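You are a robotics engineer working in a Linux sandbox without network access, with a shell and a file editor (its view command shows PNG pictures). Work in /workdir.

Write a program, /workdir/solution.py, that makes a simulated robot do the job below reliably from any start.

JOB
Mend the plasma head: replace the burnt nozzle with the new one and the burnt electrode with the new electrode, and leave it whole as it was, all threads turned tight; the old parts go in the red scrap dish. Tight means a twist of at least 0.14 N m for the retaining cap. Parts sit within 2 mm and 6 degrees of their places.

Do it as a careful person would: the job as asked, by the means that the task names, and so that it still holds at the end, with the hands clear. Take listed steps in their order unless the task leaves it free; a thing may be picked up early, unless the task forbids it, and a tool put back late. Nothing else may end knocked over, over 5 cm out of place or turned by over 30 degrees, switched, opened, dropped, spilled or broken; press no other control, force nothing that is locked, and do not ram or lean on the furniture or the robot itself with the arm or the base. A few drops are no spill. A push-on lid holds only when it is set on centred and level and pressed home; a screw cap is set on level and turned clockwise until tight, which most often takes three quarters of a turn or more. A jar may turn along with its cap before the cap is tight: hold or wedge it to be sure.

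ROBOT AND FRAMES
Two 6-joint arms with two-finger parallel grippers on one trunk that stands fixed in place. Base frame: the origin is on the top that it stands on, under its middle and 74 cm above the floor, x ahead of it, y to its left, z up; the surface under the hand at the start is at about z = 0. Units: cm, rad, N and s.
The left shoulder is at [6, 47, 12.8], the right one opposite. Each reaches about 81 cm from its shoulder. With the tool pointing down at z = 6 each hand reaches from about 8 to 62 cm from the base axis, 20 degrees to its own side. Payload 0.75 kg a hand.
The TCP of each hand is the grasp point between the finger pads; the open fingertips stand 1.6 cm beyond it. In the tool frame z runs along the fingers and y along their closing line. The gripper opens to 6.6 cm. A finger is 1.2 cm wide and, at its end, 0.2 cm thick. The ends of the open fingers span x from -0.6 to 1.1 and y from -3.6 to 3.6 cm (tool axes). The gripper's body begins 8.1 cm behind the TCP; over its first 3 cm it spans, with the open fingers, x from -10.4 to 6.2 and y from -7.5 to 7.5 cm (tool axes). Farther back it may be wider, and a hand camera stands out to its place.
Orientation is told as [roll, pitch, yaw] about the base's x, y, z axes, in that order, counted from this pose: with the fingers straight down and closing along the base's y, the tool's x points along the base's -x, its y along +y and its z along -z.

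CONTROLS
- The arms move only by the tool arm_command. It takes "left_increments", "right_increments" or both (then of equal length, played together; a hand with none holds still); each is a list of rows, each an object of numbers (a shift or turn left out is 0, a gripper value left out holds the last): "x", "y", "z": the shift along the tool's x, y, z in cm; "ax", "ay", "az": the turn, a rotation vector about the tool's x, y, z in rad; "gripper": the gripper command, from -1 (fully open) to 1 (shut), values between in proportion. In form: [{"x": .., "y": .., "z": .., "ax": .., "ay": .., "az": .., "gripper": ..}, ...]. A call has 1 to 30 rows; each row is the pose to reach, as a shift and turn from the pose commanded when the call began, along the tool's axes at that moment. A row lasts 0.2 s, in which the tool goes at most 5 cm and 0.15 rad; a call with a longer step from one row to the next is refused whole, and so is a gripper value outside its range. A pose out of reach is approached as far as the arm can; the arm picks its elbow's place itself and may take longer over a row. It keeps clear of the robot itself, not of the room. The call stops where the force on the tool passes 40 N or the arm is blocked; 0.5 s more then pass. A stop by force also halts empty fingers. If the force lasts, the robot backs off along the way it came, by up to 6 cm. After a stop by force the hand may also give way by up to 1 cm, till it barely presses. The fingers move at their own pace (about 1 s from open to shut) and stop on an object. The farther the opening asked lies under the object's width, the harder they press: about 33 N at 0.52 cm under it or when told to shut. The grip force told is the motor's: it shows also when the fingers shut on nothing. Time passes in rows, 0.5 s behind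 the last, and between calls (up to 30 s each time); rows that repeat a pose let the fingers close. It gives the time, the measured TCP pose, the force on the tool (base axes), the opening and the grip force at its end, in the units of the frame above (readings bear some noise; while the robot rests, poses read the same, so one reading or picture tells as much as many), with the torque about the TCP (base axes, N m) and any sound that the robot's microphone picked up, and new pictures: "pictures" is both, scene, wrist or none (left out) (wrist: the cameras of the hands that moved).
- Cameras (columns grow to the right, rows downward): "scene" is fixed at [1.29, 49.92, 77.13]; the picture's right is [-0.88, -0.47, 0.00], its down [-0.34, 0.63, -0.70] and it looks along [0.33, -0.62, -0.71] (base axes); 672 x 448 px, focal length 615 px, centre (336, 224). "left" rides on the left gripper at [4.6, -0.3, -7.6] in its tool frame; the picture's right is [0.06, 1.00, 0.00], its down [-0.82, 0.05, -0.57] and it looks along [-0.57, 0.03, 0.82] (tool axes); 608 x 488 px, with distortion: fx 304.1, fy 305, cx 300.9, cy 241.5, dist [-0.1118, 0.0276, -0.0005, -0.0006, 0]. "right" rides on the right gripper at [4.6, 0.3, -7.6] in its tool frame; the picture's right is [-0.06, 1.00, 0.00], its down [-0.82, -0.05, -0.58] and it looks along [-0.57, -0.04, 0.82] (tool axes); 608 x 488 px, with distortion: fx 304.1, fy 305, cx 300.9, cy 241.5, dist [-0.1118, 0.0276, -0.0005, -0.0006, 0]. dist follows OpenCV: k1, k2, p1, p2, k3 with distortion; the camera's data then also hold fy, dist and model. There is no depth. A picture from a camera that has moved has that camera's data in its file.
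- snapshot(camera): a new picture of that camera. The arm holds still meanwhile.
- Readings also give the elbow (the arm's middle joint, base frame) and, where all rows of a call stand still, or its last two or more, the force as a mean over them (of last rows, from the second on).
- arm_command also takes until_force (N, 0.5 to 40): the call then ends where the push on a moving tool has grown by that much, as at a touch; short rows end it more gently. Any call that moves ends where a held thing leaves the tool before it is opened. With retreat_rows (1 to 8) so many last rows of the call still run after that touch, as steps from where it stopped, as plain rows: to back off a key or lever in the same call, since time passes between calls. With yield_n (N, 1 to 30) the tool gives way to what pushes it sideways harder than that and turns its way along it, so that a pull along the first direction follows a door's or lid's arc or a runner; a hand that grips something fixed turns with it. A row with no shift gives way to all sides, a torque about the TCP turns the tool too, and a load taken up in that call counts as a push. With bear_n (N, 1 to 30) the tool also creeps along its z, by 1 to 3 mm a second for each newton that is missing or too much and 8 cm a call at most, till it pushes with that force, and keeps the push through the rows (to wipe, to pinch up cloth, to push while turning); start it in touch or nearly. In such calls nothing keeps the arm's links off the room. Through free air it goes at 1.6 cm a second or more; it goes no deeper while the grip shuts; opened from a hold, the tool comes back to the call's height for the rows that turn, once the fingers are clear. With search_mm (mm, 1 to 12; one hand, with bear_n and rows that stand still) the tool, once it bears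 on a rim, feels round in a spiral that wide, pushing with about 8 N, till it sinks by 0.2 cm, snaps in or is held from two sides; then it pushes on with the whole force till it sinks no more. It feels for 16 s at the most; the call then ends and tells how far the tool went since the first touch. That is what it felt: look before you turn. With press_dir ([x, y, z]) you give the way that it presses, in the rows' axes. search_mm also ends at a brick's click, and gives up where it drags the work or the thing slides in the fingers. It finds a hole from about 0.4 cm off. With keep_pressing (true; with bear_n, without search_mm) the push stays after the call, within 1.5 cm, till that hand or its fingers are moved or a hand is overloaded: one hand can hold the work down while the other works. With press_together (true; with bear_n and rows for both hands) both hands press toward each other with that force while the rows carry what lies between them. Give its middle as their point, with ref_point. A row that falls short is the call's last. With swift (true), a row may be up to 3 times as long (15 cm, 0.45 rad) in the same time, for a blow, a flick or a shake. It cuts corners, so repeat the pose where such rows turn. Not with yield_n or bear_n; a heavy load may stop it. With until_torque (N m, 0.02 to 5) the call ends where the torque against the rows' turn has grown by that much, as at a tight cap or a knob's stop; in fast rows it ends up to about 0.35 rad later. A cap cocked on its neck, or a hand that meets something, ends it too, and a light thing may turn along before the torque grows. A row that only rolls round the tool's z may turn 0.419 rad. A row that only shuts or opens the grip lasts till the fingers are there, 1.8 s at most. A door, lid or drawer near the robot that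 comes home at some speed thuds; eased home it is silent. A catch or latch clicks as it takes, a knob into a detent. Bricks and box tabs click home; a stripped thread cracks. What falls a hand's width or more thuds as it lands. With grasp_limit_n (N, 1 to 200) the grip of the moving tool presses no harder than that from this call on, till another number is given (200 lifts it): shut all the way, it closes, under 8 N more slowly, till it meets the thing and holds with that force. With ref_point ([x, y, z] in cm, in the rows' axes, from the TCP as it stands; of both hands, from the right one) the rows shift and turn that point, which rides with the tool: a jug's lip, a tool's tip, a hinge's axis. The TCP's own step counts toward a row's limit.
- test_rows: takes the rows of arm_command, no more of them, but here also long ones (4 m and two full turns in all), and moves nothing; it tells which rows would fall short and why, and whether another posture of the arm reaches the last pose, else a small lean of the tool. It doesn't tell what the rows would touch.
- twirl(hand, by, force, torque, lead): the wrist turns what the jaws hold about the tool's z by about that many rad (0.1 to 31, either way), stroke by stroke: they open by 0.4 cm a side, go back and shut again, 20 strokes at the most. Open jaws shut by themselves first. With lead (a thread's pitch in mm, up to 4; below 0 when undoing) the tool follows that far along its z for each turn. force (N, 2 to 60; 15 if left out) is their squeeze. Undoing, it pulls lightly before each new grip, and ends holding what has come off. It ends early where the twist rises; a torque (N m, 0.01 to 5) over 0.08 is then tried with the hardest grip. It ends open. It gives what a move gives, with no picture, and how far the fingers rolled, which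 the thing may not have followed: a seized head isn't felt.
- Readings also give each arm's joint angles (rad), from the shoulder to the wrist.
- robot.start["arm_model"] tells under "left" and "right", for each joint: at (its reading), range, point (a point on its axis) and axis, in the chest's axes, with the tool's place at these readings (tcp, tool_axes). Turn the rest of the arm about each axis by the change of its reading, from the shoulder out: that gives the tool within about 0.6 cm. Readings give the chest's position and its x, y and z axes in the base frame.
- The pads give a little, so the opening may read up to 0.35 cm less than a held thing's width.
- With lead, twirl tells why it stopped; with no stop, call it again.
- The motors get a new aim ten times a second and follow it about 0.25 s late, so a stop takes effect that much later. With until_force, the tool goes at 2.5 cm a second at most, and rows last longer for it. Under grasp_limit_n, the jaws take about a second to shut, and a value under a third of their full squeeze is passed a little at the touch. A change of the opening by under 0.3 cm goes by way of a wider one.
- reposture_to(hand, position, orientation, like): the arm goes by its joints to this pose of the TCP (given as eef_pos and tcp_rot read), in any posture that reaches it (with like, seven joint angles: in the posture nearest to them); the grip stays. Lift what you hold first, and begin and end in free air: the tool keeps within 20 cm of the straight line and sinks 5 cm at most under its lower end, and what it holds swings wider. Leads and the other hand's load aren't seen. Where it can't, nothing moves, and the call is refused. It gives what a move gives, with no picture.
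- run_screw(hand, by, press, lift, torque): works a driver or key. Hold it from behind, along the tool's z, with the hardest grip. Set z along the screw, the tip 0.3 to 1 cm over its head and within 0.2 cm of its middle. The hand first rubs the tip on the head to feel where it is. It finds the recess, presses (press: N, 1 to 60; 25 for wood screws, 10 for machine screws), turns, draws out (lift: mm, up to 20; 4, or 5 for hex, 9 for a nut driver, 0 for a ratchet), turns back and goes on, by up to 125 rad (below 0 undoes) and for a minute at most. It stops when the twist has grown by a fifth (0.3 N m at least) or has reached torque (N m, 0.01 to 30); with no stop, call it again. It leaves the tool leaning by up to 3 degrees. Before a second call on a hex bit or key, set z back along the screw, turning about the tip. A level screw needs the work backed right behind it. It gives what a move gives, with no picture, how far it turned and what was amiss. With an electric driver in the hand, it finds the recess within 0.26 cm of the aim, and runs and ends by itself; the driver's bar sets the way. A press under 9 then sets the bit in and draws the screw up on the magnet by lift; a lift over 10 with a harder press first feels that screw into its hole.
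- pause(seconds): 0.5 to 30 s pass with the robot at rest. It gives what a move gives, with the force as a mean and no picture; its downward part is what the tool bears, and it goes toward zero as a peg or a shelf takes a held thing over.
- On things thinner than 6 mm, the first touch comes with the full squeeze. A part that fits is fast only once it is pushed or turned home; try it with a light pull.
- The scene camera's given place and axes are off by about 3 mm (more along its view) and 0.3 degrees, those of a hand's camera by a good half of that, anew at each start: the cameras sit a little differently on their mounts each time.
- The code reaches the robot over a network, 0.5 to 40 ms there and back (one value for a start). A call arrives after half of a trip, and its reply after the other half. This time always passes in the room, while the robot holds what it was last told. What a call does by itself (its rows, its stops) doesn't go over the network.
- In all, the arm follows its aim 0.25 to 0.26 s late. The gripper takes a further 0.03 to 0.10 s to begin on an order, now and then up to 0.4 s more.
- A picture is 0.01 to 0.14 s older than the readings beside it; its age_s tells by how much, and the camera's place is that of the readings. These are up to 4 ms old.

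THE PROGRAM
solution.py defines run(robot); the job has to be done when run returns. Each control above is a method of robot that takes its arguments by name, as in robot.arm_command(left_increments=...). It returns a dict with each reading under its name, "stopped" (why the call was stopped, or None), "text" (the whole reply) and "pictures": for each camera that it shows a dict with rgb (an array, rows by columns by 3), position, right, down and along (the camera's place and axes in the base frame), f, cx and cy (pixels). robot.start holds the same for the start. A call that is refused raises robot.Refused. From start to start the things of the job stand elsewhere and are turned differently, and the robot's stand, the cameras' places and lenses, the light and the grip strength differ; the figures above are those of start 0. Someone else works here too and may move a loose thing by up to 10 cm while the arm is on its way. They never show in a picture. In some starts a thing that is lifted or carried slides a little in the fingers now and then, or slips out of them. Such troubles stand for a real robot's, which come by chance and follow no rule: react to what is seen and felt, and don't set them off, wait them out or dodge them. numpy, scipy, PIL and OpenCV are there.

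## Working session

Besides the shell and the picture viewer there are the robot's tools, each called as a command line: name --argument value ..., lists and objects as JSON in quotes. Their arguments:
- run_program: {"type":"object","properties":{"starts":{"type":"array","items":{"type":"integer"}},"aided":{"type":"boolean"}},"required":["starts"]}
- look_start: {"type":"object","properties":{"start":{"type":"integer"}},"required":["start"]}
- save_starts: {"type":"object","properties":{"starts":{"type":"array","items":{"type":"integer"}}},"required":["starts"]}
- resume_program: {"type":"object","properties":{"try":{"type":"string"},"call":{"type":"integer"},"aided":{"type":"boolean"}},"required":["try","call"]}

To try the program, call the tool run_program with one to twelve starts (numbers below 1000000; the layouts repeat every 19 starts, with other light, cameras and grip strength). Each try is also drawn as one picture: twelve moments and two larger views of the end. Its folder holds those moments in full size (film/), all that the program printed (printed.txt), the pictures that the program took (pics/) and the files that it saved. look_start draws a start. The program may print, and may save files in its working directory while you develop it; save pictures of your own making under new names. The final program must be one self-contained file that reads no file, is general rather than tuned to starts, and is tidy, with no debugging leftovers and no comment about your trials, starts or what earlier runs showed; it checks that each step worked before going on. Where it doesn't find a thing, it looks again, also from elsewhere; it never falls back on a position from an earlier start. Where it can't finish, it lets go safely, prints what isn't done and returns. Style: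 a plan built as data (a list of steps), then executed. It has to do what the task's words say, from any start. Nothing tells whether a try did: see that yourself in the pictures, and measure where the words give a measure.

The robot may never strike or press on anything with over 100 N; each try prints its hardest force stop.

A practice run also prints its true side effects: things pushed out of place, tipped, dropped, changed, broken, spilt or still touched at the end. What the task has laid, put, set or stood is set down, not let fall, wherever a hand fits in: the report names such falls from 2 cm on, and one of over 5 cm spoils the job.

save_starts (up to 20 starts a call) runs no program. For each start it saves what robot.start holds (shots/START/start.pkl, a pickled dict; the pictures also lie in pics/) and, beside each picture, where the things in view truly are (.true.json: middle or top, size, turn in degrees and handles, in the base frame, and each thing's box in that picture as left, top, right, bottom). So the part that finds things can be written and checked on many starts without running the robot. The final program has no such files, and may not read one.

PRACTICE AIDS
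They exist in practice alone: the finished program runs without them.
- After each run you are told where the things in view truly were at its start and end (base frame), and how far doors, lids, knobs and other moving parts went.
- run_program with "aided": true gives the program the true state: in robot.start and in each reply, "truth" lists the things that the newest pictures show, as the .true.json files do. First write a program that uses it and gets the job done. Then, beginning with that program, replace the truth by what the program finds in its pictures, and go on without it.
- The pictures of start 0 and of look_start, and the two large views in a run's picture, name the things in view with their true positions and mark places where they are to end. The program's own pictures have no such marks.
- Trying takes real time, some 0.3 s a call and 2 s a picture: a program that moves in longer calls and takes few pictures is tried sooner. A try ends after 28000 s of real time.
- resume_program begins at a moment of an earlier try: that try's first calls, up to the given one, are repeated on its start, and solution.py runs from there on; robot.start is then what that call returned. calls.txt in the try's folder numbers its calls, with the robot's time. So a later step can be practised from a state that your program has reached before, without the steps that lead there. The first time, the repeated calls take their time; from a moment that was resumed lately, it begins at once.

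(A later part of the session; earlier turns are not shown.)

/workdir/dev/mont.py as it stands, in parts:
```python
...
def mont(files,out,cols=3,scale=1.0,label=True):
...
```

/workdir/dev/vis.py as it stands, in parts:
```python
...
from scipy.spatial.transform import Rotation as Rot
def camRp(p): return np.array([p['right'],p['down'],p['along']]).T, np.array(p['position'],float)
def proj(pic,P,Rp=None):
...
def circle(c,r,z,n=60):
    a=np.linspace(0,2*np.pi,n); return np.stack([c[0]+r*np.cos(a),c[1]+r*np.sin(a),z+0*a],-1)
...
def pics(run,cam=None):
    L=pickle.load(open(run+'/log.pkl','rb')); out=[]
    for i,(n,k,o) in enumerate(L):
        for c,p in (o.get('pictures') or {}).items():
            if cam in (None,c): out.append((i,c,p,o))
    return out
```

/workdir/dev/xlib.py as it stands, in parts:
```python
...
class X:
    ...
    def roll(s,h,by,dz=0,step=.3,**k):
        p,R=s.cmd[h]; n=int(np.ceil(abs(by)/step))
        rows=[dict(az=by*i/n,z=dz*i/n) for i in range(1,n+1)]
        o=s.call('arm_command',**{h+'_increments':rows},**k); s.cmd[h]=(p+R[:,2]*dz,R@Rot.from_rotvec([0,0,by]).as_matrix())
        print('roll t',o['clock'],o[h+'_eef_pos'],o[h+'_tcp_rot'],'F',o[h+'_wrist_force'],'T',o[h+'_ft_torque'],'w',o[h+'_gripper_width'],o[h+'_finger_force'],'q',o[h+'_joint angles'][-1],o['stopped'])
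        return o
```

```bash
cd /workdir; mkdir -p src; cat > src/a_geometry.py <<'E'
"""Mend the plasma head: new electrode and nozzle in, burnt ones in the scrap dish, cap tight.

Units are cm, rad and N.  Poses are 4 x 4 matrices in the base frame.  The arms' readings are only
roughly true, so every fine move is worked out from a model of the part fitted to a fresh picture.
"""
from collections import namedtuple

import cv2
import numpy as np
from scipy.spatial.transform import Rotation

UP = np.array([0.0, 0.0, 1.0])
TOOL_DOWN = np.diag([-1.0, 1.0, -1.0])


# ------------------------------------------------------------------------------------------ geometry

def pose(position=(0, 0, 0), rotation=None):
    matrix = np.eye(4)
    matrix[:3, 3] = position
    if rotation is not None:
        matrix[:3, :3] = rotation
    return matrix


def turn(vector):
    return Rotation.from_rotvec(vector).as_matrix()


def turn_of(rotation):
    return Rotation.from_matrix(rotation).as_rotvec()


def inverse(matrix):
    return pose(-matrix[:3, :3].T @ matrix[:3, 3], matrix[:3, :3].T)


def carry(matrix, points):
    return np.asarray(points, float) @ matrix[:3, :3].T + matrix[:3, 3]


def unit(vectors):
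    vectors = np.asarray(vectors, float)
    return vectors / np.maximum(np.linalg.norm(vectors, axis=-1, keepdims=True), 1e-12)


def shifted(matrix, shift):
    return pose(shift) @ matrix


def turned_about(matrix, vector, pivot):
    rotation = turn(vector)
    return pose(pivot - rotation @ pivot, rotation) @ matrix


def turn_onto(source, target):
    """The smallest rotation vector that takes one direction to another."""
    axis = np.cross(source, target)
    return unit(axis) * np.arctan2(np.linalg.norm(axis), np.dot(source, target))


def heading(yaw):
    return np.array([np.cos(yaw), np.sin(yaw), 0.0])


def tool_rotation(yaw, lean):
    """Fingers down, then leaning so that their tips point towards the heading yaw."""
    return turn(yaw * UP) @ turn([0, -lean, 0]) @ TOOL_DOWN


def tilt_of(matrix):
    return float(np.arccos(np.clip(matrix[2, 2], -1, 1)))


def apart(a, b):
    return float(np.hypot(a[0] - b[0], a[1] - b[1]))


def wrapped(angle):
    return (angle + np.pi) % (2 * np.pi) - np.pi


E
cat > src/b_shapes.py <<'E'
# -------------------------------------------------------------------------------------------- shapes

# Each finish is the mix of red, green and blue in which it stands out from what lies around it.
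PLAIN = np.zeros(3)
DARK = -np.ones(3) / 3
WHITE = np.ones(3) / 3
BRASS = np.array([0.0, 1.0, -1.0])
COPPER = np.array([1.2, -0.9, -0.3])
RED = np.array([1.0, -1.0, 0.0])
SLATE = np.array([-1.3, -0.9, 1.7])

Edges = namedtuple("Edges", "points along inward finish")


def joined(parts):
    return Edges(*(np.concatenate(field) for field in zip(*parts)))


class Lathe:
    """A turned part. The profile lists (radius, height, finish of the face that follows), going up
    the outside and down the bore."""

    def __init__(self, *profile, spacing=0.14):
        self.corners = np.array([corner[:2] for corner in profile], float)
        self.finishes = [corner[2] for corner in profile]
        self.spacing = spacing
        self.height = self.corners[:, 1].max()
        self.radius = self.corners[:, 0].max()
        self.section = np.zeros((int(self.height * 50) + 3, int(self.radius * 50) + 3), np.uint8)
        mirrored = np.round(self.corners * 50).astype(np.int32)
        cv2.fillPoly(self.section, [mirrored], 1)
        self.section = cv2.erode(self.section, np.ones((5, 5), np.uint8))

    def holds(self, points):
        rows = np.clip(np.round(points[..., 2] * 50), -1, len(self.section) - 1).astype(int)
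        columns = np.minimum(np.hypot(points[..., 0], points[..., 1]) * 50 + 0.5, self.section.shape[1] - 1)
        return self.section[rows, columns.astype(int)] > 0

    def edges(self, eye):
        faces = unit(np.roll(self.corners, -1, axis=0) - self.corners)
        found = []
        for index in range(len(self.corners)):
            found += [self._rim(index, faces, eye), self._flanks(index, faces, eye)]
        return joined(part for part in found if part)

    def _rim(self, index, faces, eye):
        radius, height = self.corners[index]
        before, after = self.finishes[index - 1], self.finishes[index]
        if radius < 0.05 or not (before.any() or after.any()):
            return None
        angles = np.linspace(0, 2 * np.pi, max(16, int(2 * np.pi * radius / self.spacing)), endpoint=False)
        outward = np.stack([np.cos(angles), np.sin(angles), 0 * angles], axis=1)
        points = radius * outward + height * UP
        sight = unit(eye - points)
        (ar, az), (br, bz) = faces[index - 1], faces[index]
        sees_before = np.sum((az * outward - ar * UP) * sight, axis=1) > 0
        sees_after = np.sum((bz * outward - br * UP) * sight, axis=1) > 0
        both = sees_before & sees_after
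        finish = np.where(both[:, None], after - before, np.where(sees_after[:, None], after, before))
        inward = np.where(sees_after[:, None], br * outward + bz * UP, -ar * outward - az * UP)
        convex = ar * bz - az * br > 0
        keep = (both | (convex & (sees_before | sees_after))) & finish.any(axis=1)
        return Edges(points[keep], np.cross(UP, outward)[keep], inward[keep], finish[keep])

    def _flanks(self, index, faces, eye):
        (radius, height), (dr, dz) = self.corners[index], faces[index]
        length = np.linalg.norm(self.corners[(index + 1) % len(self.corners)] - self.corners[index])
        if dz < 0.2 or length < 0.3 or not self.finishes[index].any():
            return None
        cosine = (radius + dr / dz * (eye[2] - height)) / max(np.hypot(eye[0], eye[1]), 1e-6)
        if abs(cosine) > 0.97:
            return None
        steps = np.arange(0.1, length - 0.05, self.spacing)[:, None]
        ones = np.ones_like(steps)
        sides = []
        for sign in (-1, 1):
            outward = heading(np.arctan2(eye[1], eye[0]) + sign * np.arccos(cosine))
            along = dr * outward + dz * UP
            sides.append(Edges(radius * outward + height * UP + steps * along, ones * along,
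                               ones * (dr * UP - dz * outward), ones * self.finishes[index]))
        return joined(sides)


class Prism:
    """A convex solid between two polygons, of which only the outline is looked for."""

    def __init__(self, bottom, top, finish=PLAIN, spacing=0.35):
        bottom, top = np.array(bottom, float), np.array(top, float)
        count = len(bottom)
        self.middle = (bottom.mean(axis=0) + top.mean(axis=0)) / 2
        following = np.roll(np.arange(count), -1)
        normals = np.vstack([np.cross(bottom[following] - bottom, top - bottom),
                             np.cross(bottom[1] - bottom[0], bottom[2] - bottom[0]),
                             np.cross(top[1] - top[0], top[2] - top[0])])
        anchors = np.vstack([bottom, bottom[:1], top[:1]])
        self.normals = unit(normals) * np.sign(np.sum(normals * (anchors - self.middle), axis=1))[:, None]
        self.offsets = np.sum(self.normals * anchors, axis=1)
        self.seams = []
        for i, j in enumerate(following):
            self.seams += [(bottom[i], bottom[j], i, count), (top[i], top[j], i, count + 1),
                           (bottom[j], top[j], i, j)]
        self.finish, self.spacing = finish, spacing

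    def holds(self, points):
        return (points @ self.normals.T < self.offsets - 0.04).all(axis=-1)

    def edges(self, eye):
        facing = self.normals @ eye > self.offsets
        return joined(segment(a, b, self.middle, self.finish, self.spacing)
                      for a, b, one, other in self.seams if facing[one] != facing[other])


class Decal:
    """A flat patch of another finish."""

    def __init__(self, corners, finish, spacing=0.25):
        corners = np.array(corners, float)
        self.outline = joined(segment(a, b, corners.mean(axis=0), finish, spacing)
                              for a, b in zip(corners, np.roll(corners, -1, axis=0)))

    def holds(self, points):
        return np.zeros(points.shape[:-1], bool)

    def edges(self, eye):
        return self.outline


class Group:
    def __init__(self, *members):
        self.members = [member if isinstance(member, tuple) else (member, np.eye(4)) for member in members]

    def holds(self, points):
        return np.any([shape.holds(carry(inverse(place), points)) for shape, place in self.members], axis=0)

    def edges(self, eye):
        return joined(placed(shape.edges(carry(inverse(place), eye)), place) for shape, place in self.members)


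def placed(edges, place):
    rotation = place[:3, :3].T
    return Edges(carry(place, edges.points), edges.along @ rotation, edges.inward @ rotation, edges.finish)


def segment(start, end, inside, finish, spacing):
    count = max(1, int(np.linalg.norm(end - start) / spacing)) if finish.any() else 0
    points = start + (end - start) * ((np.arange(count) + 1) / (count + 1))[:, None]
    ones = np.ones((count, 1))
    return Edges(points, ones * unit(end - start), unit(inside - points), ones * finish)


def rectangle(x0, x1, y0, y1, z):
    return [(x0, y0, z), (x1, y0, z), (x1, y1, z), (x0, y1, z)]


def box(half_x, half_y, z0, z1, finish=PLAIN):
    return Prism(rectangle(-half_x, half_x, -half_y, half_y, z0),
                 rectangle(-half_x, half_x, -half_y, half_y, z1), finish)


E
cat > src/d_vision.py <<'E'
# -------------------------------------------------------------------------------------------- vision

class View:
    """One picture with its camera."""

    def __init__(self, picture):
        rgb = np.asarray(picture["rgb"])[..., :3].astype(np.float32)
        axes = np.array([picture["right"], picture["down"], picture["along"]], float).T
        self.camera = pose(picture["position"], Rotation.from_matrix(axes).as_matrix())
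        self.focal = np.array([picture["f"], picture.get("fy", picture["f"])], float)
        self.centre = np.array([picture["cx"], picture["cy"]], float) - PIXEL_MIDDLE
        self.lens = np.array(picture.get("dist", np.zeros(5)), float)
        self.size = np.array(rgb.shape[1::-1])
        self.rgb = cv2.GaussianBlur(rgb * (170 / self._grey(rgb)), (0, 0), 0.7)

    @staticmethod
    def _grey(rgb):
        pixels = rgb[::4, ::4].reshape(-1, 3) + 1
        top, low = pixels.max(axis=1), pixels.min(axis=1)
        pale = (low > 0.72 * top) & (top < 250) & (top > 0.6 * np.percentile(top, 90))
        return np.median(pixels[pale] if pale.sum() > 50 else pixels, axis=0)

    def project(self, points):
        local = carry(inverse(self.camera), points)
        depth = np.maximum(local[..., 2], 0.5)
        x, y = np.clip(local[..., 0] / depth, -2, 2), np.clip(local[..., 1] / depth, -2, 2)
        k1, k2, p1, p2, k3 = self.lens
        r2 = x * x + y * y
        radial = 1 + r2 * (k1 + r2 * (k2 + r2 * k3))
        return np.stack([x * radial + 2 * p1 * x * y + p2 * (r2 + 2 * x * x),
                         y * radial + 2 * p2 * x * y + p1 * (r2 + 2 * y * y)], axis=-1) * self.focal + self.centre

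    def rays(self, pixels):
        flat = (np.asarray(pixels, float).reshape(-1, 1, 2) - self.centre) / self.focal
        flat = cv2.undistortPoints(flat, np.eye(3), self.lens).reshape(-1, 2)
        return unit(np.c_[flat, np.ones(len(flat))] @ self.camera[:3, :3].T)

    def on_level(self, pixels, height):
        rays, eye = self.rays(pixels), self.camera[:3, 3]
        return eye + rays * ((height - eye[2]) / np.minimum(rays[:, 2], -1e-3))[:, None]

    def shows(self, pixels, margin=3):
        return ((pixels > margin) & (pixels < self.size - 1 - margin)).all(axis=-1)

    def sample(self, pixels, image=None):
        return cv2.remap(self.rgb if image is None else image, pixels.astype(np.float32), None,
                         cv2.INTER_LINEAR, borderMode=cv2.BORDER_REPLICATE)


PIXEL_MIDDLE = 0.0
RAY_STEPS = np.r_[0.12, 0.25, 0.4, 0.6, np.arange(0.85, 14, 0.4)]
Marks = namedtuple("Marks", "pixels normals finish slopes")
Fit = namedtuple("Fit", "place share count spread")


def hidden(points, eye, obstacles):
    reach = np.linalg.norm(eye - points, axis=1)[:, None]
    steps = np.minimum(RAY_STEPS, reach - 1.0)
    path = points[:, None] + unit(eye - points)[:, None] * steps[..., None]
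    blocked = np.zeros(len(points), bool)
    for shape, place in obstacles:
        blocked |= shape.holds(carry(inverse(place), path)).any(axis=1)
    return blocked


def marks_of(view, shape, place, pivot, obstacles):
    """Where the shape's edges should show, and how they move with a shift and a turn about the pivot."""
    eye = view.camera[:3, 3]
    edges = placed(shape.edges(carry(inverse(place), eye)), place)
    pixels = view.project(edges.points)
    keep = view.shows(pixels)
    keep[keep] = ~hidden(edges.points[keep], eye, [(shape, place), *obstacles])
    edges, pixels = Edges(*(field[keep] for field in edges)), pixels[keep]
    moves = np.stack([(view.project(edges.points + 1e-3 * axis) - pixels) / 1e-3 for axis in np.eye(3)], axis=2)
    along = unit(np.einsum("nij,nj->ni", moves, edges.along))
    normals = along[:, ::-1] * [-1, 1]
    normals *= np.sign(np.einsum("ni,nij,nj->n", normals, moves, edges.inward))[:, None]
    slopes = np.einsum("ni,nij->nj", normals, moves)
    return Marks(pixels, normals, edges.finish, np.c_[slopes, np.cross(edges.points - pivot, slopes)])


def edge_offsets(view, marks, width):
    """For each mark, the offset along its normal to the likeliest edge, and that edge's weight."""
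    steps = np.arange(-np.ceil(2.5 * width) - 2, np.ceil(2.5 * width) + 2.1, 0.5)
    along = marks.normals[:, ::-1] * [-1, 1]
    line = marks.pixels[:, None] + marks.normals[:, None] * steps[:, None]
    colours = sum(view.sample(line + side * along[:, None]) for side in (-1, 0, 1)) / 3
    profile = np.einsum("nsc,nc->ns", colours, marks.finish)
    rise = (profile[:, 3:] - profile[:, :-3]) / 1.5
    left, middle, right = rise[:, :-2], rise[:, 1:-1], rise[:, 2:]
    where = steps[2:-3] + 0.25 + 0.25 * (left - right) / np.minimum(left - 2 * middle + right, -1e-6)
    strength = np.where((middle >= left) & (middle > right), np.clip((middle - 2) / 10, 0, None), 0)
    score = np.sqrt(strength) * np.exp(-0.5 * np.minimum((where / width) ** 2, 60))
    rows, best = np.arange(len(score)), score.argmax(axis=1)
    weight = np.minimum(strength[rows, best], 1)
    return np.where(weight > 0, where[rows, best], 0), weight


def best_shifts(view, marks, span, count):
    """The shifts in the picture, within the span, that lay most marks on edges."""
    smooth = cv2.GaussianBlur(view.rgb, (0, 0), 1.6)
    pick = slice(None, None, max(1, len(marks.pixels) // 250))
    pixels, normals, finish = marks.pixels[pick], marks.normals[pick], marks.finish[pick]
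    steps = np.arange(-span, span + 1, 2.0)
    grid = np.stack(np.meshgrid(steps, steps), axis=-1).reshape(-1, 2)
    spots = pixels[:, None] + grid
    rise = view.sample(spots + 1.5 * normals[:, None], smooth) - view.sample(spots - 1.5 * normals[:, None], smooth)
    score = np.tanh(np.einsum("nsc,nc->ns", rise, finish) / 20).clip(-0.2, 1).mean(axis=0)
    score *= 1 - 0.15 * np.sum(grid ** 2, axis=1) / span ** 2
    table = score.reshape(len(steps), -1).astype(np.float32)
    peaks = np.flatnonzero(table >= cv2.dilate(table, np.ones((5, 5), np.uint8)))
    return grid[peaks[np.argsort(-score[peaks])[:count]]]


def refine(shape, start, guess, sights, pivot, information, widths):
    """Pull a shape onto the edges in the pictures, held back towards the guess by the information."""
    place = start
    for width in widths:
        centre = carry(place @ inverse(guess), pivot)
        rows = []
        for view, obstacles in sights:
            marks = marks_of(view, shape, place, centre, obstacles)
            if len(marks.pixels):
                rows.append((marks.slopes, *edge_offsets(view, marks, width)))
        if not rows:
            return Fit(guess, 0.0, 0, np.linalg.inv(information))
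        slopes, offsets, weights = (np.concatenate(column) for column in zip(*rows))
        so_far = np.r_[centre - pivot, turn_of(place[:3, :3] @ guess[:3, :3].T)]
        step = np.zeros(6)
        for scale in (1.2 * width, 0.7 * width, 0.5 * width):
            trust = weights / (1 + ((offsets - slopes @ step) / scale) ** 2) ** 2 / (1.5 * width) ** 2
            normal = slopes.T @ (slopes * trust[:, None]) + information
            step = np.linalg.solve(normal, slopes.T @ (trust * offsets) - information @ so_far)
        place = shifted(turned_about(place, step[3:], centre), step[:3])
    agreeing = (np.abs(offsets - slopes @ step) < 1.0) & (weights > 0.15)
    return Fit(place, float(agreeing.mean()), int(agreeing.sum()), np.linalg.inv(normal))


def fit(shape, guess, sights, pivot, spread, span=0, frame=np.eye(3)):
    """Fit a shape to pictures, each given with the obstacles that may hide it.  The spread tells how far
    the guess may be off, as three shifts and three turns about the pivot, along the axes of the frame."""
    axes = np.kron(np.eye(2), frame)
    information = axes @ np.diag(1 / np.square(spread)) @ axes.T
    starts = [guess]
    view, obstacles = sights[0]
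    marks = marks_of(view, shape, guess, pivot, obstacles)
    if span and len(marks.pixels) > 10:
        normal = marks.slopes.T @ marks.slopes + 10 * information
        steps = [np.linalg.solve(normal, marks.slopes.T @ (marks.normals @ shift))
                 for shift in best_shifts(view, marks, span, 3)]
        starts = [shifted(turned_about(guess, step[3:], pivot), step[:3]) for step in steps]
    best = None
    for start in starts:
        result = refine(shape, start, guess, sights, pivot, information, (5, 4, 3, 2, 1.4, 1, 1))
        if best is None or result.share > best.share:
            best = result
        if best.share > 0.7:
            break
    return best


E
cat > dev/dims.py <<'E'
D=dict(zp=1.0,px=7.0,py=6.0,lx=4.4,ly0=-5.7,ly1=-4.0,rb=2.5,zb0=7.6,zb1=8.4,rband=2.52,rt=1.8,zt0=10.0,zt1=11.2,rti=1.35,
 rs=1.25,zo0=11.45,zo1=11.65,rsp=1.05,rbore=0.8,
 cr=2.43,cz=2.95,cry=2.38,crt=1.75,ch=4.4,crh=1.33,czh=3.3,cz0=10.1,
 nf=1.5,nzf=0.9,nr=1.25,nzc=2.85,nrt=0.4,nh=4.0,nz0=11.9, er=0.65,ezc=4.1,ert=0.42,eh=4.6,erb=0.55)
def build(D,S):
    g=type('G',(),D); L=S.Lathe
    body=L((0,5,S.PLAIN),(g.rb,5,S.PLAIN),(g.rband,g.zb0,S.DARK),(g.rband,g.zb1,S.PLAIN),(g.rb,9.95,S.PLAIN),(g.rt,g.zt0,S.BRASS),(g.rt,g.zt1-.08,S.BRASS),(g.rt-.08,g.zt1,S.BRASS),(g.rti,g.zt1,S.PLAIN),(g.rti,10,S.PLAIN),(0,10,S.PLAIN))
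    base=S.Group(S.box(g.px,g.py,0,g.zp,S.SLATE),S.box(3.5,3.5,1,5),S.Decal(S.rectangle(-g.lx,g.lx,g.ly0,g.ly1,g.zp+.01),S.WHITE),body)
    ring=L((.73,10,S.PLAIN),(g.rs,10,S.PLAIN),(g.rs,g.zo0,S.RED),(g.rs,g.zo1,S.PLAIN),(g.rs,11.9,S.PLAIN),(g.rsp,11.9,S.PLAIN),(g.rsp,12.8,S.PLAIN),(g.rbore,12.8,S.DARK*.5),(.73,12.68,S.DARK*.5))
    cap=L((1.85,0,S.PLAIN),(g.cr,0,S.DARK),(g.cr,g.cz,S.DARK),(g.cry,g.cz+.02,S.BRASS),(g.crt,g.ch,S.BRASS),(g.crh,g.ch,S.BRASS),(g.crh,g.czh,S.PLAIN),(1.85,2.9,S.PLAIN))
    noz=lambda F:L((1.1,0,S.PLAIN),(g.nf-.08,0,F),(g.nf,.08,F),(g.nf,g.nzf,F),(g.nr,g.nzf+.08,F),(g.nr,g.nzc,F),(g.nrt,g.nh,F),(0,g.nh,F),(0,3,S.PLAIN),(1.1,2.2,S.PLAIN),spacing=.1)
    el=lambda F:L((0,0,F),(g.erb,0,F),(g.er,.1,F),(g.er,g.ezc,F),(g.ert,g.eh,F),(0,g.eh,F),spacing=.08)
    up=lambda z:S.pose((0,0,z))
    return dict(whole=S.Group(base,(cap,up(g.cz0)),(noz(S.DARK),up(g.nz0))),nozzle=S.Group(base,ring,(noz(S.DARK),up(g.nz0))),electrode=S.Group(base,ring,(el(S.DARK),up(10))),bare=S.Group(base,ring),cap=cap,newnozzle=noz(S.COPPER),newel=el(S.COPPER))
E
cat > dev/S.py <<'E'
import glob as _g
exec(''.join(open(f).read() for f in sorted(_g.glob('/workdir/src/*.py'))))
E
cat > dev/ov.py <<'E'
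import numpy as np, cv2, S
def overlay(view,shape,place,obst=(),s=3,box=None,raw=None,pad=15):
    m=S.marks_of(view,shape,place,place[:3,3],obst)
    im=np.clip(view.rgb,0,255)[...,::-1].astype(np.uint8) if raw is None else raw[...,::-1].copy()
    if not len(m.pixels): return im
    off,w=S.edge_offsets(view,m,1.0)
    if box is None: box=np.r_[np.maximum(m.pixels.min(0)-pad,0),m.pixels.max(0)+pad].astype(int)
    im=cv2.resize(im[box[1]:box[3],box[0]:box[2]],None,fx=s,fy=s,interpolation=cv2.INTER_CUBIC)
    for p,o,ww in zip(m.pixels,off,w):
        q=((p-box[:2])+.5)*s-.5
        cv2.circle(im,(int(q[0]*16),int(q[1]*16)),18,(0,255,0) if abs(o)<1 and ww>.15 else (255,0,255),-1,cv2.LINE_AA,4)
    return im
def readpose(o,h):
    return S.pose(o[h+'_eef_pos'],S.Rotation.from_euler('xyz',o[h+'_tcp_rot']).as_matrix()@S.TOOL_DOWN)
E
cat > dev/t.py <<'E'
import S,dims,time; from ov import *; from vis import pics; from mont import mont
np.set_printoptions(suppress=True,linewidth=220,precision=2)
M=dims.build(dims.D,S); H=S.pose((30.6,-2.8,0),S.turn([0,0,np.radians(-59)]))
ims=[]
for i,c,p,o in pics('runs/002_start0','right')[:10]:
    v=S.View(p); T=readpose(o,c); t=time.time()
    f=S.fit(M['whole'],H,[(v,[])],T[:3,3],[.6]*3+[.06]*3,span=30)
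    C=H@S.inverse(f.place); print(i,round(f.share,2),f.count,(C@T)[:3,3]-T[:3,3],np.degrees(S.turn_of(C[:3,:3])),round(time.time()-t,2))
    ims.append(overlay(v,M['whole'],f.place,s=2.4))
mont(ims[1:],'view/a.png',3)
E
python3 dev/t.py
```

```text
0 0.6 369 [0.16 0.13 0.32] [-3.17  0.02 -1.3 ] 0.27
2 0.69 458 [0.29 0.   0.29] [-2.82 -0.11 -1.28] 0.27
3 0.64 434 [ 0.2  -0.11  0.14] [-2.53 -0.38 -1.  ] 0.26
4 0.61 414 [ 0.15 -0.18  0.08] [-2.41 -0.55 -0.96] 0.26
5 0.59 390 [ 0.19 -0.22  0.04] [-2.32 -0.33 -0.92] 0.27
6 0.61 388 [ 0.21 -0.2   0.05] [-1.93 -0.6  -0.55] 0.26
7 0.61 406 [ 0.1  -0.16  0.06] [-2.27 -0.93 -1.1 ] 0.27
8 0.58 312 [ 0.25 -0.   -0.14] [-2.78  0.35 -0.21] 0.24
9 0.59 262 [0.22 0.1  0.01] [-3.56  1.5   2.05] 0.23
10 0.56 264 [-0.04  0.03 -0.15] [-1.42  0.36  0.72] 0.23
```

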